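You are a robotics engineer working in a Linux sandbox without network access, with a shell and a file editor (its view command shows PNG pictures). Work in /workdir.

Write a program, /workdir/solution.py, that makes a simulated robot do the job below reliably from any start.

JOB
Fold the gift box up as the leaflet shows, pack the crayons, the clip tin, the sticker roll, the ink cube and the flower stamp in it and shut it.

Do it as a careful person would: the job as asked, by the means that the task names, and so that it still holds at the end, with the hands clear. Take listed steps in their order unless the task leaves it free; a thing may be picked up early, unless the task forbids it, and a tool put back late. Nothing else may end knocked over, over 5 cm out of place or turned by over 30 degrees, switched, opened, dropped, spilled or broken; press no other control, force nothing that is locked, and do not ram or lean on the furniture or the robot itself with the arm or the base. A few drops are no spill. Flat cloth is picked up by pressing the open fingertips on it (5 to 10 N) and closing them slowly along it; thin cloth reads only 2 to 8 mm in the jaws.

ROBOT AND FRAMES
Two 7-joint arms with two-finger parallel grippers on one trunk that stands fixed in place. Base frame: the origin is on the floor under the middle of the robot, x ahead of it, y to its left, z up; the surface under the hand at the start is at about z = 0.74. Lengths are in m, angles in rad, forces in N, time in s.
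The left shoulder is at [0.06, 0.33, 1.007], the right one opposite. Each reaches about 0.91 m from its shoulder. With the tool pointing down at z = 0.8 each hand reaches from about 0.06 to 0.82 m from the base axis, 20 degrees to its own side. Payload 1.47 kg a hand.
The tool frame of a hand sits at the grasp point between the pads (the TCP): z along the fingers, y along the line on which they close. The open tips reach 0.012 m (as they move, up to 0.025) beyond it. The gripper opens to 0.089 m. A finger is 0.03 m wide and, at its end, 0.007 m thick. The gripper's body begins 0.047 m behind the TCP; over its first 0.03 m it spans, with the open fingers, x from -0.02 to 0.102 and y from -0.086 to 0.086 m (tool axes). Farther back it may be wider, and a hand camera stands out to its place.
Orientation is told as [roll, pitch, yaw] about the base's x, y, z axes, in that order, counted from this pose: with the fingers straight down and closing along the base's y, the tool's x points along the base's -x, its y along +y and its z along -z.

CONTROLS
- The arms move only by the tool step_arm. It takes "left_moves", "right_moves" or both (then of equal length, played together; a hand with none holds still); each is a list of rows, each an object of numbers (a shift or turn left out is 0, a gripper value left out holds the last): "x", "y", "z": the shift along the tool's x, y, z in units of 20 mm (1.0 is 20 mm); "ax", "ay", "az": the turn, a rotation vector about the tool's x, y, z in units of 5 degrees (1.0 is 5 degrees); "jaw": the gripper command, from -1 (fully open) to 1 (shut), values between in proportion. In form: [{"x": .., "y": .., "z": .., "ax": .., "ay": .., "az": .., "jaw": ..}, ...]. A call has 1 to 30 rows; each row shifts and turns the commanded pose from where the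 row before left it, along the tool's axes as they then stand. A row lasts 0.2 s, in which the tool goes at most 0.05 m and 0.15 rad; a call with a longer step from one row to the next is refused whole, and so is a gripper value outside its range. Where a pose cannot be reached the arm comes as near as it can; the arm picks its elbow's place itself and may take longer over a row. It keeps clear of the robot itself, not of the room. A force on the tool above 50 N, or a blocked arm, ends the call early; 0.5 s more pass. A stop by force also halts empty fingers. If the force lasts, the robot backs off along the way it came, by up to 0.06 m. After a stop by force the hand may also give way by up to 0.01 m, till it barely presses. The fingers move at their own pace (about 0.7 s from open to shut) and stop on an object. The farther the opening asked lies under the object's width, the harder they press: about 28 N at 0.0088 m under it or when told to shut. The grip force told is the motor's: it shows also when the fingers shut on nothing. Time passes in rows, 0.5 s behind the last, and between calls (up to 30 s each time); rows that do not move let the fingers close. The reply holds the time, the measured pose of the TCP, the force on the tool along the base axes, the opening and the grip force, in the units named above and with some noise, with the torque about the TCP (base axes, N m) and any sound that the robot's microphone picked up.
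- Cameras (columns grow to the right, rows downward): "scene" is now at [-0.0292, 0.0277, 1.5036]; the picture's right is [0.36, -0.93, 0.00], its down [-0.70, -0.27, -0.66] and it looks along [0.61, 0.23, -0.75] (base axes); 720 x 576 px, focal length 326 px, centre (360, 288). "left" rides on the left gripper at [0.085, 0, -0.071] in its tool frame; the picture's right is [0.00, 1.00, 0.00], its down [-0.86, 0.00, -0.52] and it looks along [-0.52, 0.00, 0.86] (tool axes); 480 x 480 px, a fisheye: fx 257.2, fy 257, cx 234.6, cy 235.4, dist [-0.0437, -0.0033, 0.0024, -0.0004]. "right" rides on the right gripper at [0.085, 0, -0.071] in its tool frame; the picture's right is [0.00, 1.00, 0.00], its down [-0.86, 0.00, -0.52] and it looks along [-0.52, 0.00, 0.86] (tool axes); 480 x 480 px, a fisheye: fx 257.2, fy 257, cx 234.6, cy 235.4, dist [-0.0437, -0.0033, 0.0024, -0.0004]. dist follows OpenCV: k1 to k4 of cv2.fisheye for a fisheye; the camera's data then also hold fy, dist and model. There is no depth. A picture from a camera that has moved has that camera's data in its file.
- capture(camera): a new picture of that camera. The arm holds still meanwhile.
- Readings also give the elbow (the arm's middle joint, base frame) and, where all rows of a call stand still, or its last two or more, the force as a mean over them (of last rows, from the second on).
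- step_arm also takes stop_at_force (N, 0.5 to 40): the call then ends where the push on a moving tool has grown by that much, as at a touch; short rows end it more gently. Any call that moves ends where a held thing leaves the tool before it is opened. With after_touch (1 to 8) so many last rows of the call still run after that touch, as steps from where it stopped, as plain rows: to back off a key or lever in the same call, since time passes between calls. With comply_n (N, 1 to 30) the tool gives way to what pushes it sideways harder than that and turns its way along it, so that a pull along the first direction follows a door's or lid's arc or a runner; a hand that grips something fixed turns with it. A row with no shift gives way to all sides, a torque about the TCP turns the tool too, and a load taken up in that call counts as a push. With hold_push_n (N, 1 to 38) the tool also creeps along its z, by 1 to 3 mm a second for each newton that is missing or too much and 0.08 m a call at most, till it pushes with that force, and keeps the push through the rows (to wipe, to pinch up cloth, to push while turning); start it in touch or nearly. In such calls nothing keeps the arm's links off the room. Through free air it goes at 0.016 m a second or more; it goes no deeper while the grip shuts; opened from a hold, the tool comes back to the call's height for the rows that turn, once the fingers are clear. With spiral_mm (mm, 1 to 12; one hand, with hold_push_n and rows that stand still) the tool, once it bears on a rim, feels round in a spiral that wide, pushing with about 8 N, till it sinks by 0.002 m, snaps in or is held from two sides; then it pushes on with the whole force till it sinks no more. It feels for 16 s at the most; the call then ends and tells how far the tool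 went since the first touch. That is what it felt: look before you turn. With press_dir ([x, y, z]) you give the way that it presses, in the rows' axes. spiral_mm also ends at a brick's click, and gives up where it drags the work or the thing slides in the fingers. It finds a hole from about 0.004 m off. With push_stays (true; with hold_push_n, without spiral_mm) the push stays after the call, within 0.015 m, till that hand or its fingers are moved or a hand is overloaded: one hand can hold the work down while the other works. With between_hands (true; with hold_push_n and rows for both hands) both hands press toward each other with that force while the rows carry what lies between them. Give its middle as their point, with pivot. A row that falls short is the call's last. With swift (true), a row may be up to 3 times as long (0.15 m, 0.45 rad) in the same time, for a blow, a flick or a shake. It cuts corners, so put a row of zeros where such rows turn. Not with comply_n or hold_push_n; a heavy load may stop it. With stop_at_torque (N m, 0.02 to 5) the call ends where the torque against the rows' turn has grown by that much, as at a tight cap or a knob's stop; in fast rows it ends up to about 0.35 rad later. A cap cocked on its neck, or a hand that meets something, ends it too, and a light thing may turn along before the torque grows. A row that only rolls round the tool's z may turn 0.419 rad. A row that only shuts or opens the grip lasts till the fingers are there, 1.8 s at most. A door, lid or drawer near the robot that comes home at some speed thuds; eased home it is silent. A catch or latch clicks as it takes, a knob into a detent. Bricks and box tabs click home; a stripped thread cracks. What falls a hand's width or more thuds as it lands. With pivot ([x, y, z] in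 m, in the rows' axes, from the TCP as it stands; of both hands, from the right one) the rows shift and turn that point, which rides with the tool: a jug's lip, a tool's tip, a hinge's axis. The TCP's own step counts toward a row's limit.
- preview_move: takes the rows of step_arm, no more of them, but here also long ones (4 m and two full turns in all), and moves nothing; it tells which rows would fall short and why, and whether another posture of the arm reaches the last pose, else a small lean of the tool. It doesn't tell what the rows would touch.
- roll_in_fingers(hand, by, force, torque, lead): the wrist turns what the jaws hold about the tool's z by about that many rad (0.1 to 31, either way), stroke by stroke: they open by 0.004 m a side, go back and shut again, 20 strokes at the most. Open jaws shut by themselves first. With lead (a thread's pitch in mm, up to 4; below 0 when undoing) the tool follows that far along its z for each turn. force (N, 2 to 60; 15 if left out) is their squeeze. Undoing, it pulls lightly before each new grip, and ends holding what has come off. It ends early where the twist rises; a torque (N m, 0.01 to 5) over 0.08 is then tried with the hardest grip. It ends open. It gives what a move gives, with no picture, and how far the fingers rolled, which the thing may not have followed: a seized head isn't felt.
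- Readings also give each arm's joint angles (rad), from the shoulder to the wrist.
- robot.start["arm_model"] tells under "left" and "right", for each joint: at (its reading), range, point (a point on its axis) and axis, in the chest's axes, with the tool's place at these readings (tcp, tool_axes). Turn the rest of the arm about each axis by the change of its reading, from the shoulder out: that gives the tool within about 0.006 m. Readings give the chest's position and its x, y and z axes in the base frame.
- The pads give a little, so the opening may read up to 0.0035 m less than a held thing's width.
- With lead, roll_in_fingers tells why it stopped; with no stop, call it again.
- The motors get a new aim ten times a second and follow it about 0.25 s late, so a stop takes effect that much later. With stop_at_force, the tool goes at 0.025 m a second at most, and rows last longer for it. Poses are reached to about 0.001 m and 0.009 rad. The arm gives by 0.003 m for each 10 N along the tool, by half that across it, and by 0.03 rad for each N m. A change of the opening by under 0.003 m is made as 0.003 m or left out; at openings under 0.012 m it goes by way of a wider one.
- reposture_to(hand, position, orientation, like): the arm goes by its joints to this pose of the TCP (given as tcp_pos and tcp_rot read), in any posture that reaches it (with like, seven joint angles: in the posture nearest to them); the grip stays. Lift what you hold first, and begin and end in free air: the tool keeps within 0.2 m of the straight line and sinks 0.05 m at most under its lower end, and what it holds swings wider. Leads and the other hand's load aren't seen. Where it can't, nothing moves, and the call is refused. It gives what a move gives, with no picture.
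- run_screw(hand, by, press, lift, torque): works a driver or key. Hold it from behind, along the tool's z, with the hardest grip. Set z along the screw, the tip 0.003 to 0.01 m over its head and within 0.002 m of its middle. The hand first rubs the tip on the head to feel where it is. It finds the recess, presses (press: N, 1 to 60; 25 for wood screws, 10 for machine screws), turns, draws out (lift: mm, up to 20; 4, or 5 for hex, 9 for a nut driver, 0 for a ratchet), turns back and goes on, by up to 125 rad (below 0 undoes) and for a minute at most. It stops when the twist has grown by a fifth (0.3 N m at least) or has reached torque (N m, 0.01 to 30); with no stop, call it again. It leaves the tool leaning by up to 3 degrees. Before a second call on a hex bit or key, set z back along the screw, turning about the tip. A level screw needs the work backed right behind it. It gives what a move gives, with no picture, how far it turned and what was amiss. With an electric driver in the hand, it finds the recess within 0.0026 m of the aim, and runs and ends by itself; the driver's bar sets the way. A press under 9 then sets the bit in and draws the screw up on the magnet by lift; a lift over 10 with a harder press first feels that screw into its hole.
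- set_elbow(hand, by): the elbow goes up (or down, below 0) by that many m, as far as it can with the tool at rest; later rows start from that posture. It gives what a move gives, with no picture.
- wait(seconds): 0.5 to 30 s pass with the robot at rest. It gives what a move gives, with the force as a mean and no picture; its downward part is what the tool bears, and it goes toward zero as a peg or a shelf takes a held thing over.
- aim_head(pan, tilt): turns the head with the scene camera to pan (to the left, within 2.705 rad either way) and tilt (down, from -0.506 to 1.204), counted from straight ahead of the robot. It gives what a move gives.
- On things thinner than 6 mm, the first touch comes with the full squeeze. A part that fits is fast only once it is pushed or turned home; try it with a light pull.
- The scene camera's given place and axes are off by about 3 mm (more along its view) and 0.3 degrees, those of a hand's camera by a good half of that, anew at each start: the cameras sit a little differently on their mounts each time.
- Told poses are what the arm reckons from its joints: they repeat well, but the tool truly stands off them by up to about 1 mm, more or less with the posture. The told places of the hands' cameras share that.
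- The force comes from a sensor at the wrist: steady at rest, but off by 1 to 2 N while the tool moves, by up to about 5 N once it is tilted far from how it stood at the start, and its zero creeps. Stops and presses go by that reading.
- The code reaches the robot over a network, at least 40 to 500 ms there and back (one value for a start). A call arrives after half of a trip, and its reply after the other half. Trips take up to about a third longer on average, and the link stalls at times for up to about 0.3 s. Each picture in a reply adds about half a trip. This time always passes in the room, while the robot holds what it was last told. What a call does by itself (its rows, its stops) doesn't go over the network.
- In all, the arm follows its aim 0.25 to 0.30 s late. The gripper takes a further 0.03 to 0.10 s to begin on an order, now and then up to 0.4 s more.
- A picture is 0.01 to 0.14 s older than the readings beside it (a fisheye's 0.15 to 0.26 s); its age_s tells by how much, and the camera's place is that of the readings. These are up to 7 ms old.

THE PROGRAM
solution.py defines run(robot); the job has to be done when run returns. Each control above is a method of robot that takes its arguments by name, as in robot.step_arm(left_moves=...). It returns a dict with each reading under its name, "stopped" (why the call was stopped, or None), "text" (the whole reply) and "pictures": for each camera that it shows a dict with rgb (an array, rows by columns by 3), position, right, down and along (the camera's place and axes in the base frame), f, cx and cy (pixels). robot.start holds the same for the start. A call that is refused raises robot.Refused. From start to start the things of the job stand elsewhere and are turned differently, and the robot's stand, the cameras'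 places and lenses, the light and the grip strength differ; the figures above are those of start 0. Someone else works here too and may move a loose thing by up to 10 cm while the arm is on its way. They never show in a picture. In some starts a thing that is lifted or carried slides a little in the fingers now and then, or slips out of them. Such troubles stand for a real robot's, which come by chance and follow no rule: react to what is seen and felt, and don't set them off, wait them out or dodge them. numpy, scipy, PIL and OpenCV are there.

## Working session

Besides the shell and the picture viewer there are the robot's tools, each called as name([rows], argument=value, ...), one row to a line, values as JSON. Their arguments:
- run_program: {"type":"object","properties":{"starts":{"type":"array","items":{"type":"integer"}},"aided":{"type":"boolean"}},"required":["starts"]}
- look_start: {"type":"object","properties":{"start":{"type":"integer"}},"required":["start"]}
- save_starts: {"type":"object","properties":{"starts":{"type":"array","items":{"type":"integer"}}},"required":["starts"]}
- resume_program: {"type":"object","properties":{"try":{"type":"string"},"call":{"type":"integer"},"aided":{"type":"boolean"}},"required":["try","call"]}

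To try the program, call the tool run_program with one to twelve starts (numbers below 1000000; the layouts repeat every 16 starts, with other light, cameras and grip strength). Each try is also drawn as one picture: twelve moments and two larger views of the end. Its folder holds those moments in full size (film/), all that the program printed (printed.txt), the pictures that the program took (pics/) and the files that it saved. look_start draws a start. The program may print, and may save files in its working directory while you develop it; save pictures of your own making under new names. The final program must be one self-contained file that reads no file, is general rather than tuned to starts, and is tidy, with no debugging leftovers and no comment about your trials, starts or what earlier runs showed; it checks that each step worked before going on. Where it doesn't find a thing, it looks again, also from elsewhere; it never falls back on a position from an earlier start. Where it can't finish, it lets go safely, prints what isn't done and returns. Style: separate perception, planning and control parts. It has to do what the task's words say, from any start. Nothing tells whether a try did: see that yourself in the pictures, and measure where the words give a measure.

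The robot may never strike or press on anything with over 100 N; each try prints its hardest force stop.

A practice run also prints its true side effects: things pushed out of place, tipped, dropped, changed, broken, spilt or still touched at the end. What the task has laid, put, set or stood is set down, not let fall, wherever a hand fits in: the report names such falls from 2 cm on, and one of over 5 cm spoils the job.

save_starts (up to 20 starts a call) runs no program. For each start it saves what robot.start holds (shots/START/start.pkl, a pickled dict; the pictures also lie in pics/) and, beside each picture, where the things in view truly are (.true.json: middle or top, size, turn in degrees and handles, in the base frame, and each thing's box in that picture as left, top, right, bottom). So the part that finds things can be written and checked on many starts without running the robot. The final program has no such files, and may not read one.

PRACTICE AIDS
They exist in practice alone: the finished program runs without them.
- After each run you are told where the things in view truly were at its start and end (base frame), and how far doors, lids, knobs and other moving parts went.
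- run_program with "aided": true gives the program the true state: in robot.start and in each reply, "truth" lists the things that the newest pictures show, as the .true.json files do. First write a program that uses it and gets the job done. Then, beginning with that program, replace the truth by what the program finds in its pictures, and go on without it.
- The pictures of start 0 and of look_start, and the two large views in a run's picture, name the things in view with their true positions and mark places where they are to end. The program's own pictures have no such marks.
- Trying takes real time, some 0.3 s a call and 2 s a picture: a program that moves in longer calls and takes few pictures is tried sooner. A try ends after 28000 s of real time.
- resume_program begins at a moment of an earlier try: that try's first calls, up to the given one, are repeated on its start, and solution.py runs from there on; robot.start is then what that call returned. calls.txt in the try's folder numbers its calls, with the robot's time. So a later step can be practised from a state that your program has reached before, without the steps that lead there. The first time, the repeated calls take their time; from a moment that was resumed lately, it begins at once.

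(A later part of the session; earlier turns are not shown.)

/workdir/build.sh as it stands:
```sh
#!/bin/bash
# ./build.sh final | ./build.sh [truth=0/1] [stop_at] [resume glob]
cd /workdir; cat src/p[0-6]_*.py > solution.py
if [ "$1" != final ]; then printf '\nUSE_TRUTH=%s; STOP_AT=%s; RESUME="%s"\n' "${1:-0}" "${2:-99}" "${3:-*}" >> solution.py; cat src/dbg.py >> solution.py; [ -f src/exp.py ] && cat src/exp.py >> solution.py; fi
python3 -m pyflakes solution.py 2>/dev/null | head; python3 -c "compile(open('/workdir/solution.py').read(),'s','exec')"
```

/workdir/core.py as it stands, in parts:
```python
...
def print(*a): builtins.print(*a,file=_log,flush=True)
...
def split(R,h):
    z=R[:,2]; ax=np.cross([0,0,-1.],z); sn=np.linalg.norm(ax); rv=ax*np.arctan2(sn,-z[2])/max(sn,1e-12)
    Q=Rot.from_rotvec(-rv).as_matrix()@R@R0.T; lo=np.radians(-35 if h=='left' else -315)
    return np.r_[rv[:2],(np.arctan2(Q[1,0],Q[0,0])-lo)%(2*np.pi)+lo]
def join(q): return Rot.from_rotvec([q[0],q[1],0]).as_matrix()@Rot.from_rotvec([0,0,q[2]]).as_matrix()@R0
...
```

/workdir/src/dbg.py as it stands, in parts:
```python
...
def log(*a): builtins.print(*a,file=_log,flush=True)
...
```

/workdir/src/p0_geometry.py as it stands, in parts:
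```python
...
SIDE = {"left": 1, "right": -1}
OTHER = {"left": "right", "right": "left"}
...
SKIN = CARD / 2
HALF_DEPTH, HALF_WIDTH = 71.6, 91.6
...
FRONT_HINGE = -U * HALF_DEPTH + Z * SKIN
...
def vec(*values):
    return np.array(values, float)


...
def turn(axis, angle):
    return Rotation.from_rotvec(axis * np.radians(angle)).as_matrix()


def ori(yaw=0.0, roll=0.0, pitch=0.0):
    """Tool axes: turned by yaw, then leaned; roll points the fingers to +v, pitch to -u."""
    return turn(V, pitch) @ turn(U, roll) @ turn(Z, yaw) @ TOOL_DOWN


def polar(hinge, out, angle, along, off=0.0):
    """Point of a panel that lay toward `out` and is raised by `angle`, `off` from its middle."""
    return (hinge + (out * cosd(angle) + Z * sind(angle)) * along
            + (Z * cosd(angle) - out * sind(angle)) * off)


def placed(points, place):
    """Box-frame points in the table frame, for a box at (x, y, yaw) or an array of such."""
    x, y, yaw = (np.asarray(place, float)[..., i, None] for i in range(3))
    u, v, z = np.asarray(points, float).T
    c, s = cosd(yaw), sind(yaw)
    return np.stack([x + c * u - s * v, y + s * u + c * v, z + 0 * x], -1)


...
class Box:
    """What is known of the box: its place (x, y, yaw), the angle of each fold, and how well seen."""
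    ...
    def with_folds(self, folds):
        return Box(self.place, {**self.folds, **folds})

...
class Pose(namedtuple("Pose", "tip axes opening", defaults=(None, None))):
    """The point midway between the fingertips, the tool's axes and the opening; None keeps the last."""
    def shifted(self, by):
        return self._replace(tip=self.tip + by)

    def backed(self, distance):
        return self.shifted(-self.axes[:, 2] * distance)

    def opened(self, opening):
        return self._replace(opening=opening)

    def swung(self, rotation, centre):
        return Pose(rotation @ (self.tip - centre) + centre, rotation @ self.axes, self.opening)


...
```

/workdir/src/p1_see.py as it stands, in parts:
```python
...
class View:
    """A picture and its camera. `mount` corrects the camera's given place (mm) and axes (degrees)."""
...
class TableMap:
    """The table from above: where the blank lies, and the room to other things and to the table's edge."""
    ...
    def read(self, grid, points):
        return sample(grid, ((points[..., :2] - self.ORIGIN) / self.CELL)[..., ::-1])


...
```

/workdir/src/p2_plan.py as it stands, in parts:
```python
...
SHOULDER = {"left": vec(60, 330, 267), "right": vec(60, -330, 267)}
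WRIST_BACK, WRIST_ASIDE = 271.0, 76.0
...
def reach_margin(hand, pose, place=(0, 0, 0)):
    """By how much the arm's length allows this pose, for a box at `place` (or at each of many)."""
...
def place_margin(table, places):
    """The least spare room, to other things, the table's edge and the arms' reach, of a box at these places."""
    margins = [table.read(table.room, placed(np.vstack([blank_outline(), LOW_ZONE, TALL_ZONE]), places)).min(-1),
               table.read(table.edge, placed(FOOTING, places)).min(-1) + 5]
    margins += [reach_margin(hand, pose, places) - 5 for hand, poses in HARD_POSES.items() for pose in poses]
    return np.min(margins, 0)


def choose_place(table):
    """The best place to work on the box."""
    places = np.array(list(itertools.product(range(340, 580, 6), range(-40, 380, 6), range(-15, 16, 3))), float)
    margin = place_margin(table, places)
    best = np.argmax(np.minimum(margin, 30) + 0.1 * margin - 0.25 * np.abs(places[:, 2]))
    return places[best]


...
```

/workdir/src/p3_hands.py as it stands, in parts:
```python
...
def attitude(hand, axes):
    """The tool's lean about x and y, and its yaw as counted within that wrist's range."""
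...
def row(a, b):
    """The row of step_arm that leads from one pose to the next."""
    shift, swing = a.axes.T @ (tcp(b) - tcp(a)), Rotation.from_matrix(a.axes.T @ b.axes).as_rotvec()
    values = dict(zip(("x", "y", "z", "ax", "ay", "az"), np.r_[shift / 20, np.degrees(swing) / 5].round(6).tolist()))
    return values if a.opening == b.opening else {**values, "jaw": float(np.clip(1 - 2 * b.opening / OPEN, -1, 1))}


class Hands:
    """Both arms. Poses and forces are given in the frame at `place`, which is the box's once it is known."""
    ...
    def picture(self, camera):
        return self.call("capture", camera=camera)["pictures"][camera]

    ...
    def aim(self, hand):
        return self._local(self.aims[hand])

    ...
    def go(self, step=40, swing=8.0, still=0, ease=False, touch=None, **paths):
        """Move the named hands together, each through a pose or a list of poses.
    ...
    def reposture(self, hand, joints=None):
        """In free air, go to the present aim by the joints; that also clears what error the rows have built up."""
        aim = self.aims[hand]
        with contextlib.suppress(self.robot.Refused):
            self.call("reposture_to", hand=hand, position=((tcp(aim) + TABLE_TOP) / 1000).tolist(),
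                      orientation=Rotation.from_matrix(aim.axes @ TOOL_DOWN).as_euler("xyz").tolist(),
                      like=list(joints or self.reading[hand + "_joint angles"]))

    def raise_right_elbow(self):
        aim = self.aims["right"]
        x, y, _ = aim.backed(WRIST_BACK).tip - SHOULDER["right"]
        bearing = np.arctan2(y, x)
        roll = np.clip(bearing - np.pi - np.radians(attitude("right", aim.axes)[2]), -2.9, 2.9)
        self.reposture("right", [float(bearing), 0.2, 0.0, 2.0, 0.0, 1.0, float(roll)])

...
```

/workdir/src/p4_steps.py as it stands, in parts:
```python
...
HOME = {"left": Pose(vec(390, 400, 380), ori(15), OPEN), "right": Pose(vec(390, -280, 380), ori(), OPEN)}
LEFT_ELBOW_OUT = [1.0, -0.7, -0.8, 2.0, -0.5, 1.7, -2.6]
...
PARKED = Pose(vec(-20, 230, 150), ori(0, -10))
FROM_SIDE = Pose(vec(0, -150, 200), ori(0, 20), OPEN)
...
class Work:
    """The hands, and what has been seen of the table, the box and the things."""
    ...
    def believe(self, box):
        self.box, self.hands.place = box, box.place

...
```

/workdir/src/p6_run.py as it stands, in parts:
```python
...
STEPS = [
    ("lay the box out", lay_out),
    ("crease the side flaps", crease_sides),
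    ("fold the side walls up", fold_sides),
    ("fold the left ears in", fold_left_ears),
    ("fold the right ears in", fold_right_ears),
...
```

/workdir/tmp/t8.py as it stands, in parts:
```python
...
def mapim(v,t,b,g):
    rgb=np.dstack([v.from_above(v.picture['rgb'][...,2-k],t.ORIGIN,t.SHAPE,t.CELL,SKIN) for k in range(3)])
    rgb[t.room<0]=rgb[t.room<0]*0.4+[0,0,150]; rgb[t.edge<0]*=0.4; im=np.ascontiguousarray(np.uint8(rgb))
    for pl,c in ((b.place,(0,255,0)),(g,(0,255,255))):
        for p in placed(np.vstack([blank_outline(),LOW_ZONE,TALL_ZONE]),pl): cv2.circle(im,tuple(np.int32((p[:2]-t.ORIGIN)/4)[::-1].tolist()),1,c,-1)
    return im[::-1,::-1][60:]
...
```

```bash
cd /workdir; for s in 5 9 1; do echo == $s; grep -n "drift\|LOOK" runs/053_start$s/log.txt | cut -c1-170; tail -9 runs/053_start$s/log.txt | cut -c1-330; tail -3 runs/053_start$s/joints.txt; done
```

```text
== 5
22:  LOOK lay the box out views 3 err [ 0.6 -0.2  0. ] sup 0.98 0.9s mount [ 1.3 -1.3  1.9 -0.2 -0.   0.1]
46:  LOOK crease the side flaps views 2 err [ 0.7 -0.2  0.3] sup 0.98 SL 46/45(1.0) SR 22/22(1.0) 0.5s
#45 pin<fold_side |l -0.5,40.3,68.7 F -0.1,0.5,-0.1 o0.0 |r 0.2,-160.5,80.2 F -0.1,-0.1,-0.4 o0.0 | SL=45 SR=22 box -1,0 y-0 t0
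#46 press<pin |l -0.1,39.6,4.4 F 0.1,0.0,0.2 o0.0 | SL=45 SR=22 box -1,0 y-0 t0
#47 press<pin |l 0.1,39.9,2.8 F 2.0,-2.5,17.7 o0.0 | SL=45 SR=22 box -1,0 y-0 t0
#48 fold_side<fold_sides |l -0.1,40.0,2.8 F 1.8,-2.3,17.8 o0.0 |r 0.2,-145.9,3.3 F -0.4,-0.3,-0.4 o0.0 | SL=45 SR=22 box -1,0 y-0 t0
#49 fold_side<fold_sides |l -0.1,40.0,2.8 F 1.8,-2.3,17.6 o0.0 |r 0.6,-139.9,6.1 F -0.6,-0.1,-0.4 o0.0 | SL=45 SR=22 box -1,0 y-0 t0
    !! right hand out of reach, approached as far as the arm can: row 1 (row 1: joint 1 at its end (1 is at the shoulder); short by 0.007 m and 0.0 rad)
    joints [1.632, -0.974, -1.717, 2.632, -1.131, 0.787, -2.426] [3.063, -0.504, -2.276, 2.55, 0.096, -0.145, -2.443]
== TROUBLE fold the side walls up Failed('a pose is out of reach')
== END calls 49 t=103
#47 press<pin L [1.63, -0.97, -1.72, 2.63, -1.13, 0.79, -2.43] e[0.13, 0.57, 1.16] R [2.45, -0.32, -1.68, 2.62, 0.15, 0.08, -2.43] e[0.17, -0.35, 1.28]
#48 fold_side<fold_sides L [1.63, -0.97, -1.72, 2.63, -1.13, 0.79, -2.43] e[0.13, 0.57, 1.16] R [3.06, -0.5, -2.28, 2.56, 0.09, -0.15, -2.45] e[0.23, -0.31, 1.25]
#49 fold_side<fold_sides L [1.63, -0.97, -1.72, 2.63, -1.13, 0.79, -2.43] e[0.13, 0.57, 1.16] R [3.06, -0.5, -2.28, 2.55, 0.1, -0.14, -2.44] e[0.23, -0.3, 1.25]
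== 9
22:  LOOK lay the box out views 3 err [-0.3  1.  -0. ] sup 0.99 1.0s mount [ 0.7  0.  -4.3 -0.1  0.2  0. ]
44:  LOOK crease the side flaps views 2 err [-0.8  0.6  0.3] sup 0.98 SL 47/45(1.0) SR 21/21(1.0) 0.5s
65:  LOOK fold the side walls up views 2 err [-0.3  0.8  0.2] sup 0.92 SL 83/83(0.9) SR 82/81(0.5) eLF -34/-33(1.0) eLB -34/-33(1.0) eRF -40/-29(0.0) eRB -29/-29(0.9) 2.4
82:  LOOK fold the left ears in views 2 err [-0.3  1.   0.1] sup 0.92 SL 83/82(1.0) eLF 84/83(0.9) eLB 89/88(0.9) 0.6s
89:  LOOK fold the right ears in views 1 err [-0.6  0.5  0. ] sup 0.84 0.3s
100:  LOOK fold the right ears in views 2 err [-0.5  0.2  0. ] sup 0.86 SR 84/82(0.1) eRF 82/82(0.9) eRB 86/85(0.8) 2.0s
128:  LOOK fold and latch the front wall views 2 err [0.1 0.8 0.4] sup 0.89 F 87/89(1.0) 0.5s
#136 bear<take_tuck |l 71.4,50.3,187.9 F 0.0,0.8,3.7 o2.9 |r 70.3,-88.1,138.5 F 1.5,0.5,3.2 o2.9 | B=85 Lid=5 SR=89 eLB=89 eRB=89 eRF=90 box -4,-1 y0 t0
#137 fold_lid<f |l 71.5,50.2,187.9 F 0.7,-0.1,3.1 o3.2 |r 71.1,-119.0,141.3 F 0.1,0.3,2.3 o3.2 | B=84 Lid=6 SL=89 SR=89 eLB=89 eRB=89 box -4,-1 y0 t0
#138 fold_wing<fold_lid |l 71.2,50.5,187.6 F 0.4,0.4,3.7 o3.2 |r 40.7,-80.2,140.9 F -0.6,-0.1,-0.3 o2.9 | B=81 Lid=9 SR=89 T=83 eRB=89 eRF=90 wR=103 box -6,-1 y1 t0
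#139 fold_wing<fold_lid |l 71.2,50.5,187.6 F 0.6,0.5,3.8 o3.2 |r 41.4,-98.2,141.0 F -0.8,0.0,-0.8 o2.9 | B=81 Lid=9 SR=89 eLB=89 eRB=89 eRF=90 wR=70 box -7,-1 y0 t0
#140 fold_wing<fold_lid |l 71.2,50.3,187.6 F 0.7,0.1,3.7 o3.2 |r 108.2,-123.7,144.2 F 0.9,0.3,0.5 o75.6 | B=81 Lid=9 SL=89 SR=89 eLB=89 eRB=89 wR=62 box -7,-1 y0 t0
    !! right hand out of reach, approached as far as the arm can: row 17 (row 17: the arm is stretched; short by 0.01 m and 0.0 rad)
    joints [0.367, -0.099, -0.545, 2.213, 0.372, 1.091, 1.26] [0.681, 1.234, -0.084, 0.309, 0.4, 1.744, 1.166]
== TROUBLE fold back wall, wings and tuck Failed('a pose is out of reach')
== END calls 140 t=318
#138 fold_wing<fold_lid L [0.37, -0.1, -0.55, 2.21, 0.37, 1.09, 1.26] e[0.08, 0.35, 1.3] R [1.26, 0.63, -0.32, 1.45, -0.17, 0.96, 1.27] e[0.14, -0.13, 1.22]
#139 fold_wing<fold_lid L [0.37, -0.1, -0.55, 2.21, 0.37, 1.09, 1.26] e[0.08, 0.35, 1.3] R [1.1, 0.45, -0.18, 1.74, -0.17, 0.66, 0.67] e[0.15, -0.18, 1.25]
#140 fold_wing<fold_lid L [0.37, -0.1, -0.55, 2.21, 0.37, 1.09, 1.26] e[0.08, 0.35, 1.3] R [0.68, 1.23, -0.08, 0.31, 0.4, 1.74, 1.17] e[0.29, -0.15, 1.05]
== 1
22:  LOOK lay the box out views 3 err [ 1.2 -0.2 -0.2] sup 0.99 0.9s mount [ 1.   2.4 -3.5 -0.   0.   0. ]
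44:  LOOK crease the side flaps views 2 err [ 1.2 -0.7  0.1] sup 0.98 SL 46/45(1.0) SR 21/20(1.0) 0.5s
65:  LOOK fold the side walls up views 2 err [ 1.5 -0.8  0.1] sup 0.96 SL 84/83(0.9) SR 81/80(0.9) eLF -35/-35(1.0) eLB -36/-35(1.0) eRF -21/-22(0.8) eRB -22/-22(1.0) 0.6
84:  LOOK fold the left ears in views 2 err [ 1.4 -0.9 -0. ] sup 0.97 SL 84/84(1.0) eLF 84/84(1.0) eLB 93/91(1.0) 0.6s
91:  LOOK fold the right ears in views 1 err [ 1.1 -1.1 -0. ] sup 0.95 0.3s
102:  LOOK fold the right ears in views 2 err [ 1.3 -1.1  0.1] sup 0.95 SR 82/81(1.0) eRF 84/84(0.9) eRB 86/85(0.9) 0.5s
== STEP 5 fold and latch the front wall from call 99 t=211
#100 raise_front<fold_front |r -51.3,-114.8,140.4 F -0.5,0.2,0.3 o12.0 | SL=90 SR=81 eLB=91 eLF=84 eRB=85 eRF=84 box -1,1 y0 t0
#101 raise_front<fold_front |r -59.7,-108.9,129.5 F -0.6,-0.3,0.6 o0.0 | SL=90 SR=81 eLB=91 eLF=84 eRB=85 eRF=84 box -1,1 y0 t0
#102 raise_front<fold_front |l 15.8,93.3,28.3 F -1.2,-0.4,2.9 o2.9 |r -179.0,7.4,73.1 F 0.1,-0.4,1.2 o0.0 | B=10 SL=90 eLB=91 eLF=84 eRF=84 box 1,1 y-0 t11
#103 raise_front<fold_front |r -179.2,7.4,41.5 F 0.3,0.0,0.7 o0.0 | B=10 SL=90 eLB=91 eLF=84 eRF=84 box 1,1 y-0 t11
    !! right hand out of reach, approached as far as the arm can: row 3 (row 3: the arm would meet the robot's body; short by 0.014 m and 0.0 rad)
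    joints [0.995, 0.176, -1.047, 2.477, 0.188, 0.787, -0.253] [2.189, 0.74, -0.799, 2.065, 0.091, 0.099, 3.072]
== TROUBLE fold and latch the front wall Failed('a pose is out of reach')
== END calls 103 t=223
#101 raise_front<fold_front L [0.95, -0.03, -1.04, 2.7, -0.06, 0.46, -0.08] e[0.11, 0.34, 1.3] R [1.22, 0.35, -0.16, 1.8, 0.07, 0.99, 2.65] e[0.12, -0.19, 1.26]
#102 raise_front<fold_front L [1.0, 0.18, -1.05, 2.48, 0.19, 0.79, -0.25] e[0.14, 0.29, 1.29] R [2.23, 0.67, -0.86, 2.07, 0.06, 0.16, 3.06] e[-0.04, -0.14, 1.21]
#103 raise_front<fold_front L [1.0, 0.18, -1.05, 2.48, 0.19, 0.79, -0.25] e[0.14, 0.29, 1.29] R [2.19, 0.74, -0.8, 2.06, 0.09, 0.1, 3.07] e[-0.04, -0.12, 1.2]
```

```bash
cd /workdir; sed -n '/STEP 7/,$p' runs/053_start15/log.txt | sed 's/| B=.*box/| box/' | cut -c1-200; grep "drift" runs/053_start15/log.txt
```

```text
== STEP 7 pack the crayons from call 162 t=393
#163 aim_at<transfer |r 26.6,-232.9,75.2 F 0.5,-0.4,0.1 o55.6 | box 0,1 y-0 t0
  FIND crayons 0.64 [458.   3. 177.] err [-2. -1.] 0 z [0.744, 0.762] tilt 0
#165 transfer<pack |r 28.2,-240.4,38.1 F 0.5,-0.2,0.3 o55.6 | box 0,1 y-0 t0
#166 transfer<pack |r 28.1,-239.7,10.1 F 0.6,-0.1,0.2 o55.6 | box 0,1 y-0 t0
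#167 transfer<pack |r 28.0,-239.8,10.9 F 0.5,-0.4,-0.3 o38.0 | box 0,1 y-0 t0
#168 transfer<pack |r 25.4,-44.0,60.4 F 0.4,-0.2,0.1 o38.0 | box 0,1 y-0 t0
#170 transfer<pack |r 25.0,-43.6,35.1 F 0.6,-0.3,-0.1 o38.0 | box 0,1 y-0 t0
#171 transfer<pack |r 25.2,-43.7,7.4 F 0.4,-0.1,1.9 o38.0 | box 0,1 y-0 t0
#172 transfer<pack |r 25.1,-43.5,74.5 F 0.3,-0.3,0.0 o44.1 | box 0,1 y-0 t0
  FIND crayons 0.73 [462.7 196.1  87. ] err [-0.3 -1.9] -1 z [0.743, 0.761] tilt 0
#174 pack<f |r 25.3,-149.6,83.4 F 0.5,-0.4,0.3 o44.1 | box 0,1 y-0 t0
#175 reposture<pack | box 0,1 y-0 t0
== STEP 8 pack the clip tin from call 175 t=415
#176 aim_at<transfer |r -8.6,-386.2,75.8 F 0.4,-0.2,0.3 o63.6 | SL=90 SR=89 T=85 eLB=89 eLF=90 eRF=90 wL=93 box 0,1 y-0 t0
  FIND clip tin 0.75 [ 417. -153.    0.] err [-1. -6.] 4 z [0.744, 0.762] tilt 0
#178 transfer<pack |r -7.9,-397.4,38.5 F 0.6,0.0,0.0 o63.6 | SL=90 SR=89 T=85 eLB=89 eLF=90 eRF=90 wL=93 box 0,1 y-0 t0
#179 transfer<pack |r -7.9,-397.9,11.4 F 0.4,-0.3,0.4 o63.6 | SL=90 SR=89 T=85 eLB=89 eLF=90 eRF=90 wL=93 box 0,1 y-0 t0
#180 transfer<pack |r -8.1,-397.6,12.0 F 0.3,-0.2,0.0 o45.1 | SL=90 SR=89 T=85 eLB=89 eLF=90 eRF=90 wL=93 box 0,1 y-0 t0
#181 transfer<pack |r 22.8,23.0,61.1 F 0.4,-0.4,-0.2 o45.1 | box 0,1 y-0 t0
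#183 transfer<pack |r 22.2,22.6,36.0 F 0.5,-0.1,0.0 o45.1 | box 0,1 y-0 t0
#184 transfer<pack |r 22.9,23.0,8.8 F 0.8,-0.2,2.7 o45.1 | box 0,1 y-0 t0
#185 transfer<pack |r 22.6,22.7,74.4 F 0.3,-0.2,0.2 o51.7 | box 0,1 y-0 t0
  FIND clip tin 0.71 [463.1 267.1   0. ] err [ 0.1 -4.9] 4 z [0.743, 0.761] tilt 0
#187 pack<f |r 22.1,-150.4,84.5 F 0.2,-0.2,0.2 o51.7 | box 0,1 y-0 t0
#188 reposture<pack | box 0,1 y-0 t0
== STEP 9 pack the sticker roll from call 188 t=437
#189 aim_at<transfer |r 77.6,-306.2,76.2 F 0.4,-0.3,0.3 o57.5 | SL=90 SR=89 eLF=90 eRB=86 eRF=90 wL=93 wR=93 box 0,1 y-0 t0
  FIND sticker roll 0.76 [508. -71.   0.] err [2. 0.] -1 z [0.744, 0.763] tilt 0
#191 transfer<pack |r 80.7,-312.2,38.5 F 0.5,-0.1,0.3 o57.5 | SL=90 SR=89 eLF=90 eRB=86 eRF=90 wL=93 wR=93 box 0,1 y-0 t0
#192 transfer<pack |r 80.1,-312.3,10.8 F 0.4,-0.4,0.3 o57.5 | SL=90 SR=89 eLF=90 eRB=86 eRF=90 wL=93 wR=93 box 0,1 y-0 t0
#193 transfer<pack |r 81.1,-312.2,11.4 F 0.4,-0.1,0.2 o30.4 | SL=90 SR=89 eLF=90 eRB=86 eRF=90 wL=93 wR=93 box 0,1 y-0 t0
#194 set_down<pack |r 81.6,-312.6,79.5 F 0.3,-0.5,0.1 o45.6 | SL=90 SR=89 eLF=90 eRB=86 eRF=90 wL=93 wR=93 box 0,1 y-0 t0
== TROUBLE pack the sticker roll Failed('the right hand has not got hold of the sticker roll')
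== END calls 194 t=448
```

```bash
cd /workdir; cat kin.py; cat tmp/tv.py tmp/t8.py; python3 -c "
import pickle,numpy as np
s=pickle.load(open('shots/0/start.pkl','rb')); np.set_printoptions(precision=4,suppress=True)
for h in ('left','right'):
    m=s['arm_model'][h]
    for k,v in m.items(): print(h,k,v)
"
```

```text
import numpy as np, pickle
from scipy.spatial.transform import Rotation as Rot
class Arm:
    def __init__(s,m,chest):
        s.q0=np.array(m['at']); s.lim=np.array(m['range']); s.P=np.array(m['point'])+chest; s.A=np.array(m['axis']); s.A/=np.linalg.norm(s.A,axis=1)[:,None]
        s.tcp=np.array(m['tcp'])+chest; s.R=np.array(m['tool_axes']).T
    def fk(s,q):
        R=np.eye(3); t=np.zeros(3); P=[];A=[]
        for i in range(7):
            p=R@s.P[i]+t; a=R@s.A[i]; P.append(p);A.append(a)
            Q=Rot.from_rotvec(a*(q[i]-s.q0[i])).as_matrix(); R=Q@R; t=Q@(t-p)+p
        return R@s.tcp+t,R@s.R,np.array(P),np.array(A)
    def jac(s,q,at=None):
        p,R,P,A=s.fk(q); at=p if at is None else at
        return np.vstack([np.cross(A,at-P).T,A.T])
import sys,glob,pickle,time,builtins
exec("".join(open("/workdir/src/"+f).read() for f in ("p0_geometry.py","p1_see.py","p2_plan.py")))
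sys.path.insert(0,'/workdir/tmp')
PIV={'left side':(0,91.6),'right side':(0,-91.6),'front wall':(-71.6,0),'back wall':(71.6,0)}
NAMES={'front wall':'front','wall top':'rim','inner wall':'inner','back wall':'back','lid flap':'tuck','left lid wing':'left wing','right lid wing':'right wing'}
np.set_printoptions(precision=1,suppress=True,linewidth=200)
def truth_pose(T):
    b=T['gift box']; A=[(0,0)]; Bq=[b['centre'][:2]]; y=np.radians(b['yaw']+90)
    for n,p in PIV.items():
        t=T.get('gift box '+n)
        if t: A.append(p); Bq.append(t['pivot'][:2])
    A=np.array(A)/1000; Bq=np.array(Bq); a=A-A.mean(0); q=Bq-Bq.mean(0)
    if len(A)>2: y=np.clip(np.arctan2((a[:,0]*q[:,1]-a[:,1]*q[:,0]).sum(),(a*q).sum()),y-0.0087,y+0.0087)
    c,s=np.cos(y),np.sin(y); return np.r_[(Bq.mean(0)-np.array([[c,-s],[s,c]])@A.mean(0))*1000,np.degrees(y)]
def truth_folds(T): return {NAMES.get(n[9:],n[9:]):t['now'] for n,t in T.items() if 'now' in t}
def draw(view,box,tag=''):
    im=cv2.resize(np.ascontiguousarray(view.picture['rgb'][...,::-1]),None,fx=2,fy=2,interpolation=cv2.INTER_CUBIC)
    e=Edges(view,box).search(box,3); ok=e.seen&(np.abs(e.misfit(box))<1.8)
    for p,l,o in zip(e.pixels(box),e.lines,ok): cv2.circle(im,tuple(np.round((p*2+0.5)*8).astype(int)),12,((255,255,0) if l else (0,255,0)) if o else (0,0,255),-1,shift=3)
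    cv2.putText(im,tag,(4,24),0,0.9,(0,255,255),2); return im
exec(open('/workdir/tmp/tv.py').read())
def mapim(v,t,b,g):
    rgb=np.dstack([v.from_above(v.picture['rgb'][...,2-k],t.ORIGIN,t.SHAPE,t.CELL,SKIN) for k in range(3)])
    rgb[t.room<0]=rgb[t.room<0]*0.4+[0,0,150]; rgb[t.edge<0]*=0.4; im=np.ascontiguousarray(np.uint8(rgb))
    for pl,c in ((b.place,(0,255,0)),(g,(0,255,255))):
        for p in placed(np.vstack([blank_outline(),LOW_ZONE,TALL_ZONE]),pl): cv2.circle(im,tuple(np.int32((p[:2]-t.ORIGIN)/4)[::-1].tolist()),1,c,-1)
    return im[::-1,::-1][60:]
if __name__=='__main__':
  ims=[]
  for f in sorted(glob.glob('/workdir/runs/05[01]*/shots.pkl')):
    s=pickle.load(open(f,'rb'))[0]; v=View(s['pic']); t=TableMap(v); b=find_blank(v,t); g=choose_place(t); print(f[14:26],b.place,g,place_margin(t,g[None])); ims.append(mapim(v,t,b,g))
  cv2.imwrite('tmp/a.png',np.vstack([np.hstack(ims[:4]),np.hstack(ims[4:8])]))
left at [0.61156, -0.50248, -0.29025, 2.22931, -0.14015, 1.39818, -2.76129]
left range [[-3.05433, 3.05433], [-2.02458, 2.05949], [-3.05433, 3.05433], [-0.05236, 3.15905], [-3.05433, 3.05433], [-1.65806, 3.10669], [-3.05433, 3.05433]]
left point [[0.06, 0.33, 0.0], [0.06, 0.33, 0.0], [-0.0555, 0.411, 0.2568], [-0.0108, 0.398, 0.281], [0.3188, 0.2781, 0.2979], [0.3188, 0.2781, 0.2979], [0.3894, 0.2499, 0.201]]
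left axis [[0.0, 0.0, -1.0], [0.5742, 0.8187, 0.0], [0.3943, -0.2765, -0.8764], [0.3448, 0.9285, -0.1378], [-0.915, 0.3653, 0.1713], [0.3707, 0.9288, -0.0001], [-0.0003, 0.0003, 1.0]]
left slides [False, False, False, False, False, False, False]
left tcp [0.3895, 0.2499, 0.0512]
left tool_axes [[-1.0, -0.0006, -0.0003], [-0.0006, 1.0, -0.0003], [0.0003, -0.0003, -1.0]]
right at [1.4556, -0.30124, -0.87074, 2.01097, -0.23562, 1.3357, -2.47907]
right range [[-3.05433, 3.05433], [-2.02458, 2.05949], [-3.05433, 3.05433], [-0.05236, 3.15905], [-3.05433, 3.05433], [-1.65806, 3.10669], [-3.05433, 3.05433]]
right point [[0.06, -0.33, 0.0], [0.06, -0.33, 0.0], [0.05, -0.4164, 0.2798], [0.0936, -0.3889, 0.2898], [0.381, -0.1872, 0.283], [0.381, -0.1872, 0.283], [0.4407, -0.1404, 0.1859]]
right axis [[0.0, 0.0, 1.0], [-0.9934, 0.115, 0.0], [-0.0341, -0.2948, 0.9549], [-0.556, 0.7996, 0.227], [0.7659, 0.5989, -0.2339], [-0.616, 0.7878, 0.0], [-0.0009, -0.0006, -1.0]]
right slides [False, False, False, False, False, False, False]
right tcp [0.4406, -0.1405, 0.0361]
right tool_axes [[-1.0, -0.0011, 0.0009], [-0.0011, 1.0, -0.0006], [-0.0009, -0.0006, -1.0]]
```

```bash
cd /workdir; cat > tmp/mock.py <<'EOF'
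# offline: record every commanded pose of the steps, in the box frame
import sys,pickle,glob
exec("".join(open(f).read() for f in sorted(glob.glob('/workdir/src/p[0-6]_*.py'))))
np.set_printoptions(precision=1,suppress=True,linewidth=200)
class Rb:
    Refused=KeyError; start=pickle.load(open('/workdir/shots/0/start.pkl','rb'))
REC=[]
def _where():
    f=sys._getframe(2)
    while f.f_code.co_name in('go','_play','press','lift','bear','view','look','_look','park_left'): f=f.f_back
    return '%s:%d'%(f.f_code.co_name,f.f_lineno)
def _play(self,frames,options):
    w=_where()
    for fr in frames:
        self.aims.update(fr)
        for h in fr: REC.append((CUR[0],w,h,self.aim(h),self.aim(OTHER[h])))
    return False
Hands._play=_play; Hands.pose=Hands.aim; Hands.force=lambda s,h:np.zeros(3); Hands.give=lambda s,h:np.eye(3)*0.3
Hands.seek=Hands.expect_grip=Hands.reposture=lambda *a,**k:None
def _call(s,*a,**k): return {}
Hands.call=_call
Hands.clicks=property(lambda s:s.__dict__.__setitem__('c',s.__dict__.get('c',0)+2) or s.__dict__['c'],lambda s,v:None)
def _look(self,poses,folds=(),calibrate=False):
    for p in poses: self.hands.go(right=p)
    self.believe(self.box.with_folds(dict(folds)))
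Work.look=_look
CUR=['']
def record():
    w=Work(Rb); w.believe(Box((0,0,0))); w.goal=np.zeros(3); w.hands.aims={'left':PARKED.opened(0),'right':FROM_SIDE}
    w.settle=lambda *a,**k:None
    for i,s in enumerate(STEPS):
        if i==0 or 'pack' in s[0]: continue
        CUR[0]=i; s[1](w)
    return REC
if __name__=='__main__':
    R=record(); print(len(R))
    for place in ((388,266,-3),(413,270,3),(440,245,-2),(381,194,-9)):
        print(place)
        for i in sorted({r[0] for r in R}):
            for h in SIDE:
                L=[(float(reach_margin(h,r[3],vec(*place))),r[1],r[3]) for r in R if r[0]==i and r[2]==h]
                if L:
                    m=min(L,key=lambda x:x[0])
                    if m[0]<40: print('  ',i,h,'%.0f'%m[0],m[1],m[2].tip,attitude(h,m[2].axes))
EOF
python3 tmp/mock.py
```

```text
1334
(388, 266, -3)
   3 left 23 crimp_ear:1092 [-108.    85.3    8.6] [-6. -0.  0.]
   6 left 20 raise_lid:1239 [-72.4  48.   19.6] [-22.2 -11.4 267.7]
(413, 270, 3)
   3 left 32 crimp_ear:1092 [-113.3   87.3    8.7] [-9. -0.  0.]
   4 right 32 fold_right_ears:1128 [ 92.8 -91.  103. ] [ 0. -0.  0.]
   6 left 26 raise_lid:1239 [-72.4  48.   19.6] [-22.2 -11.4 267.7]
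   6 right -2 fold_wing:1278 [ 112.9 -116.5  138.3] [  10.    17.3 -210. ]
(440, 245, -2)
   6 right 13 fold_wing:1278 [ 112.9 -116.5  138.3] [  10.    17.3 -210. ]
(381, 194, -9)
   3 left 20 crimp_ear:1092 [-113.3   87.3    8.7] [-9. -0.  0.]
   6 left 14 raise_lid:1239 [-72.4  48.   19.6] [-22.2 -11.4 267.7]
```

```bash
cd /workdir; cat > src/exp.py <<'EOF'
def run(robot):
    w=Work(robot); h=w.hands
    h.go(**HOME); h.reposture("left", LEFT_ELBOW_OUT); h.raise_right_elbow()
    def behind(edge, lean, overlap):
        axes = ori(90, 24, -lean)
        return Pose(edge + axes[:, 2] * overlap - axes[:, 1] * np.sign(axes[0, 1]) * 7.5, axes, 0)
    e0=polar(FRONT_HINGE, -U, 0, 91.4, -SKIN)
    for y in (150,210,270,330):
        h.place=vec(420,y,0)
        h.go(left=Pose(vec(10, HALF_WIDTH, 40), ori(180), 0), right=FROM_SIDE); h.raise_right_elbow(); h.go(right=Pose(vec(-60,-110,130),ori(90),0))
        for lean in (28,20):
          for yaw in (-10,0,10):
            out=[]
            for x in (370,385,400,415,430,445,460):
                under=behind(turn(V, 12) @ (e0 - U * HALF_DEPTH) + vec(HALF_DEPTH, 0, -5), lean, 16)
                P=[h.aims['right']]+[p.swung(turn(Z,yaw),0).shifted(vec(x,y,0)) for p in (Pose(vec(-60,-110,130),ori(90),0),under.shifted(vec(-22,0,45)),under.shifted(vec(-22,0,0)),under)]
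                t=robot.preview_move(right_moves=[row(a,b) for a,b in zip(P,P[1:])])['text']
                out.append('ok' if 'every row' in t else ('B' if 'body' in t else 'J' if 'joint' in t else 'A' if 'arm' in t else '?')+(re.findall(r'short by ([\d.]+)',t) or [''])[0])
                if 'every row' not in t and x==400 and yaw==0: log(t[:400])
            log(y,lean,yaw,out)
EOF
./build.sh 0
```

```text
(no output)
```

run_program(starts=[15])

```text
start 15: the program ran to its end; ended at 108 s after 190 calls; force stops 0; side effects: none; picture: runs/054_start15/film.png
truly, at the start (base frame, m): gift box middle [0.594, 0.256, 0.741], turned -118.0 degrees; crayons middle [0.46, 0.004, 0.753], turned -3.0 degrees; gift box inside top [0.595, 0.255, 0.743], turned -118.0 degrees; clip tin middle [0.418, -0.147, 0.753], turned 11.0 degrees; sticker roll middle [0.506, -0.071, 0.753], turned 1.0 degrees; ink cube middle [0.508, -0.146, 0.753], turned -5.0 degrees; flower stamp middle [0.416, -0.072, 0.754], turned 9.0 degrees; gift box right front ear middle [0.457, 0.2, 0.741], turned to -0.0 degrees (shut 90.0, open 0.0); gift box front wall middle [0.511, 0.3, 0.741], turned to -0.0 degrees (shut 90.0, open 0.0); gift box wall top middle [0.489, 0.311, 0.741], turned to -0.0 degrees (shut 90.0, open 0.0); gift box inner wall middle [0.468, 0.322, 0.741], turned to 0.0 degrees (shut 90.0, open 0.0); gift box right side middle [0.541, 0.156, 0.741], turned to 0.0 degrees (shut 90.0, open 0.0); cream goods tray middle [0.461, -0.071, 0.745], turned 1.0 degrees; gift box left front ear middle [0.562, 0.4, 0.741], turned to -0.0 degrees (shut 90.0, open 0.0); rag middle [0.577, -0.317, 0.75], its own corners [[0.436, -0.217, 0.741], [0.438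, -0.39, 0.744], [0.723, -0.439, 0.741], [0.712, -0.225, 0.741]], 58% lying open; gift box right back ear middle [0.623, 0.113, 0.741], turned to 0.0 degrees (shut 90.0, open 0.0)
truly, at the end (base frame, m): gift box middle [0.594, 0.256, 0.741], turned -118.0 degrees; crayons middle [0.46, 0.004, 0.753], turned -3.0 degrees; gift box inside top [0.595, 0.255, 0.743], turned -118.0 degrees; clip tin middle [0.418, -0.147, 0.753], turned 11.0 degrees; sticker roll middle [0.506, -0.071, 0.753], turned 1.0 degrees; ink cube middle [0.508, -0.146, 0.753], turned -5.0 degrees; flower stamp middle [0.416, -0.072, 0.754], turned 9.0 degrees; gift box inner wall middle [0.468, 0.322, 0.741], turned to 0.0 degrees (shut 90.0, open 0.0); gift box wall top middle [0.489, 0.311, 0.741], turned to -0.0 degrees (shut 90.0, open 0.0); gift box left front ear middle [0.562, 0.4, 0.741], turned to -0.0 degrees (shut 90.0, open 0.0); gift box front wall middle [0.511, 0.3, 0.741], turned to -0.0 degrees (shut 90.0, open 0.0); gift box right front ear middle [0.457, 0.2, 0.741], turned to -0.0 degrees (shut 90.0, open 0.0); gift box left side middle [0.647, 0.356, 0.741], turned to 0.0 degrees (shut 90.0, open 0.0); gift box right side middle [0.541, 0.156, 0.741], turned to 0.0 degrees (shut 90.0, open 0.0); gift box right back ear middle [0.623, 0.113, 0.741], turned to 0.0 degrees (shut 90.0, open 0.0); gift box left back ear middle [0.728, 0.313, 0.741], turned to 0.0 degrees (shut 90.0, open 0.0)
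truly, parts that move: gift box right front ear turns from 90 (shut) to 0 (open) degrees: -0 at the start, -0 to -0 on the way, -0 at the end; gift box front wall turns from 90 (shut) to 0 (open) degrees: -0 at the start, -0 to -0 on the way, -0 at the end; gift box wall top turns from 90 (shut) to 0 (open) degrees: -0 at the start, -0 to -0 on the way, -0 at the end; gift box inner wall turns from 90 (shut) to 0 (open) degrees: 0 at the start, 0 to 0 on the way, 0 at the end; gift box right side turns from 90 (shut) to 0 (open) degrees: 0 at the start, 0 to 0 on the way, 0 at the end; gift box left front ear turns from 90 (shut) to 0 (open) degrees: -0 at the start, -0 to -0 on the way, -0 at the end; gift box right back ear turns from 90 (shut) to 0 (open) degrees: 0 at the start, 0 to 0 on the way, 0 at the end; gift box left side turns from 90 (shut) to 0 (open) degrees: 0 at the start, 0 to 0 on the way, 0 at the end
```

```bash
cd /workdir; rm src/exp.py; grep -v "^#" runs/054_start15/log.txt | cut -c1-330
```

```text
150 28 -10 ['B0.042', 'B0.034', 'B0.022', 'ok', 'ok', 'ok', 'ok']
150 28 0 ['ok', 'ok', 'ok', 'ok', 'ok', 'ok', 'ok']
150 28 10 ['ok', 'ok', 'ok', 'ok', 'ok', 'ok', 'ok']
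150 20 -10 ['ok', 'ok', 'ok', 'ok', 'ok', 'ok', 'ok']
150 20 0 ['ok', 'ok', 'ok', 'ok', 'ok', 'ok', 'ok']
150 20 10 ['ok', 'ok', 'ok', 'ok', 'ok', 'ok', 'ok']
210 28 -10 ['B0.022', 'B0.015', 'B0.009', 'B0.038', 'ok', 'ok', 'ok']
210 28 0 ['ok', 'ok', 'ok', 'ok', 'ok', 'ok', 'ok']
210 28 10 ['ok', 'ok', 'ok', 'ok', 'ok', 'ok', 'ok']
210 20 -10 ['ok', 'ok', 'ok', 'ok', 'ok', 'ok', 'ok']
210 20 0 ['ok', 'ok', 'ok', 'ok', 'ok', 'ok', 'ok']
210 20 10 ['ok', 'ok', 'ok', 'ok', 'ok', 'ok', 'ok']
270 28 -10 ['A0.045', 'A0.031', 'B0.015', 'B0.046', 'ok', 'ok', 'ok']
270 28 0 ['B0.036', 'ok', 'ok', 'ok', 'ok', 'ok', 'ok']
270 28 10 ['ok', 'ok', 'ok', 'ok', 'ok', 'ok', 'ok']
270 20 -10 ['A0.021', 'A0.037', 'ok', 'ok', 'ok', 'ok', 'ok']
270 20 0 ['ok', 'ok', 'ok', 'ok', 'ok', 'ok', 'ok']
270 20 10 ['ok', 'ok', 'ok', 'ok', 'ok', 'ok', 'ok']
330 28 -10 ['A0.081', 'A0.067', 'A0.051', 'A0.033', 'A0.024', 'A0.012', 'A0.004']
right hand would fall short: row 2, 3, 4 (row 2: the arm would meet the other arm; short by 0.013 m and 0.052 rad; another posture of the arm reaches the last pose)
330 28 0 ['A0.051', 'A0.036', 'A0.013', 'A0.039', 'ok', 'ok', 'ok']
330 28 10 ['ok', 'ok', 'ok', 'ok', 'ok', 'ok', 'ok']
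330 20 -10 ['A0.066', 'A0.049', 'A0.028', 'A0.014', 'A0.021', 'ok', 'ok']
330 20 0 ['A0.028', 'A0.008', 'ok', 'ok', 'ok', 'ok', 'ok']
330 20 10 ['ok', 'ok', 'ok', 'ok', 'ok', 'ok', 'ok']
```

```bash
cd /workdir; cat tmp/t7.py; ls shots | wc -l; ls -d runs/*/shots.pkl | tr '\n' ' '
```

```text
exec(open('/workdir/tmp/tv.py').read())
ims=[]
for f in sorted(glob.glob('/workdir/runs/050*/shots.pkl')):
    for s in pickle.load(open(f,'rb')):
        if s['n']==7:
            v=View(s['pic']); b=fit_box([v],Box(s['place'])); print(f[14:26],s['n'],b.place-truth_pose(s['T']),'%.2f'%b.support['all'],end=' ')
            if b.support['all']<0.6: ims.append(draw(v,b))
            m=np.zeros(6); b=fit_box([v],Box(s['place']),mount=m); print(b.place-truth_pose(s['T']),'%.2f'%b.support['all'],m)
cv2.imwrite('tmp/a.png',np.hstack(ims)[:760])
36
runs/047_start1/shots.pkl runs/047_start11/shots.pkl runs/047_start7/shots.pkl runs/047_start9/shots.pkl runs/048_start1/shots.pkl runs/048_start15/shots.pkl runs/048_start2/shots.pkl runs/048_start7/shots.pkl runs/048_start9/shots.pkl runs/050_start1/shots.pkl runs/050_start15/shots.pkl runs/050_start5/shots.pkl runs/050_start9/shots.pkl runs/051_start1/shots.pkl runs/051_start15/shots.pkl runs/051_start5/shots.pkl runs/051_start9/shots.pkl runs/053_start1/shots.pkl runs/053_start15/shots.pkl runs/053_start5/shots.pkl runs/053_start9/shots.pkl 
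```

```bash
cd /workdir; cat > tmp/t9.py <<'EOF'
exec(open('/workdir/tmp/t8.py').read().split("if __name__")[0])
ims=[]
for k in range(16):
    best=None
    for n in (k,k+16,k+32):
        if n>35: continue
        s=pickle.load(open('/workdir/shots/%d/start.pkl'%n,'rb')); v=View(s['pictures']['scene']); t=TableMap(v); g=choose_place(t); m=place_margin(t,g[None])[0]
        if best is None or m>best[0]: best=(m,n,v,t,g)
    m,n,v,t,g=best; print(n,g,'%.0f'%m); im=np.ascontiguousarray(mapim(v,t,Box(g),g)[20:,20:330]); cv2.putText(im,str(n),(4,16),0,0.6,(0,255,255),2); ims.append(im)
cv2.imwrite('tmp/a.png',cv2.resize(np.vstack([np.hstack(ims[i:i+4]) for i in range(0,16,4)]),None,fx=1.3,fy=1.3))
EOF
python3 tmp/t9.py
```

```text
32 [418. 254.   0.] 27
1 [394. 254.   0.] 6
18 [400. 146.   9.] 20
3 [400. 254.  -6.] 23
4 [394. 116.   0.] 35
5 [400. 200.   3.] 10
6 [436. 212.  -3.] 23
23 [406. 104.   0.] 51
8 [472. 212.   3.] 17
25 [424. 272.   3.] 11
10 [430. 200.   3.] 27
27 [436. 254.  -3.] 11
12 [406. 272.   0.] 20
13 [412. 194.  12.] 15
30 [442. 230.  -3.] 28
31 [436. 248.   0.] 29
```

View /workdir/tmp/a.png

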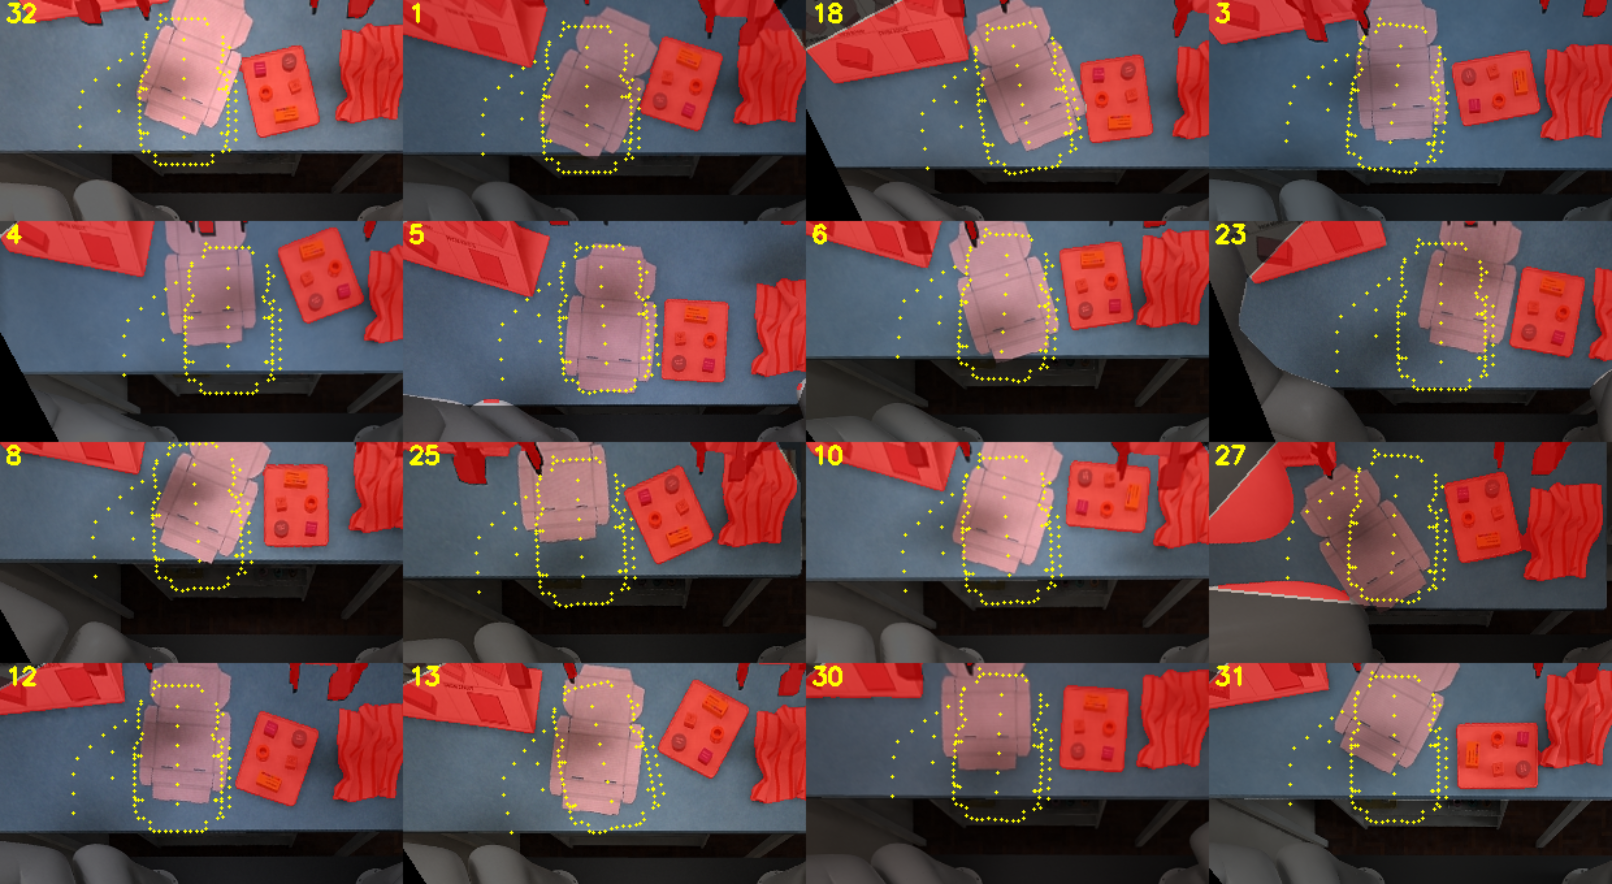

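```bash
cd /workdir; cat > tmp/t10.py <<'EOF'
exec(open('/workdir/tmp/mock.py').read().split("if __name__")[0])
from collections import Counter
R=record()
P=np.array(list(itertools.product(range(360,500,10),range(90,330,15),(-12,-6,0,6,12))),float)
for st in ((1,2,3,4),(5,),(6,12)):
    for h in SIDE:
        L=[r for r in R if r[0] in st and r[2]==h]; M=np.array([reach_margin(h,r[3],P) for r in L]); i=M.argmin(0); m=M.min(0)
        for k,c in Counter(i[(m<25)&(m>-10)]).most_common(6): print(st,h,c,L[k][1],L[k][3].tip,attitude(h,L[k][3].axes))
        # wrist turn
        def behind(p):
            w=placed([p.backed(WRIST_BACK).tip],P)[:,0]-SHOULDER[h]; return SIDE[h]*(attitude(h,p.axes)[2]+P[:,2]-np.degrees(np.arctan2(w[:,1],w[:,0])))
        B=np.array([behind(r[3]) for r in L]); j=np.argmin(np.abs(P-[420,240,0]).sum(1))
        for k in (B[:,j].argmin(),B[:,j].argmax()): print('    turn',h,'%.0f'%B[k,j],'range %.0f..%.0f'%(B[k].min(),B[k].max()),L[k][1],L[k][3].tip,attitude(h,L[k][3].axes))
EOF
python3 tmp/t10.py
```

```text
(1, 2, 3, 4) left 67 crimp_ear:1092 [-113.3   87.3    8.7] [-9. -0.  0.]
(1, 2, 3, 4) left 44 crimp_ear:1092 [-113.9  106.3    8.5] [-10.  -0.   0.]
(1, 2, 3, 4) left 36 crimp_ear:1092 [-111.3  116.7    8.5] [-10.  -0.   0.]
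(1, 2, 3, 4) left 32 crimp_ear:1092 [-114.4   98.3    8.5] [-10.  -0.   0.]
(1, 2, 3, 4) left 26 crimp_ear:1092 [-108.    85.3    8.6] [-6. -0.  0.]
(1, 2, 3, 4) left 18 crimp_ear:1092 [-106.7  126.2    8.5] [-10.  -0.   0.]
    turn left -30 range -49..4 crease_left:1009 [  0.  121.5  67.7] [-40.  -0.   0.]
    turn left 180 range 156..219 hold_left_wall:1117 [10.  91.6 71. ] [  0.  -0. 180.]
(1, 2, 3, 4) right 155 fold_right_ears:1128 [ 92.8 -91.  103. ] [ 0. -0.  0.]
    turn right 37 range 3..68 pin:976 [   0. -160.   80.] [30. -0.  0.]
    turn right 136 range 108..160 crease_sides:1035 [ 45. -52. 195.] [ 20.  -0. -90.]
(5,) left 48 latch_front:1197 [-67.   58.   42.8] [-30.  -0. 180.]
(5,) left 11 latch_front:1199 [-67.   71.3  70.8] [-30.  -0. 180.]
(5,) left 7 latch_front:1199 [-67.   84.7  86.8] [-30.  -0. 180.]
(5,) left 1 latch_front:1191 [-67.   63.1  59.6] [-30.  -0. 180.]
    turn left 154 range 129..200 latch_front:1199 [-67.   98.  102.8] [-30.  -0. 180.]
    turn left 180 range 159..213 raise_front:1153 [14.7 91.6 28.5] [  0.  12. 180.]
(5,) right 31 fold_front:1213 [ 45. -52. 195.] [ 20.  -0. -90.]
(5,) right 4 roll_over:1179 [-61.5   0.   11.8] [  14.     7.8 -271. ]
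    turn right 42 range 9..71 fold_front:1210 [   0. -150.  200.] [20. -0.  0.]
    turn right 346 range 310..368 raise_front:1154 [-179.6    6.5   57.3] [  24.9  -26.3 -263.9]
(6, 12) left 261 raise_lid:1239 [-72.4  48.   19.6] [-22.2 -11.4 267.7]
(6, 12) left 224 shut:1444 [249.1   0.  218.9] [-8. -0. 90.]
    turn left 19 range 3..44 fold_wing:1278 [ 92.9 150.4 178.3] [-10.   17.3  30. ]
    turn left 262 range 242..295 take_tuck:1261 [ 71.6  50.  188.8] [-22.  -0. 270.]
(6, 12) right 195 fold_wing:1278 [ 112.9 -116.5  138.3] [  10.    17.3 -210. ]
(6, 12) right 41 fold_wing:1276 [ 46.2 -69.9 140.3] [ -11.5  -16.4 -215. ]
    turn right 42 range 9..71 fold_lid:1309 [   0. -150.  200.] [20. -0.  0.]
    turn right 314 range 286..337 take_tuck:1261 [ 71.6 -50.  188.8] [  22.   -0. -270.]
```

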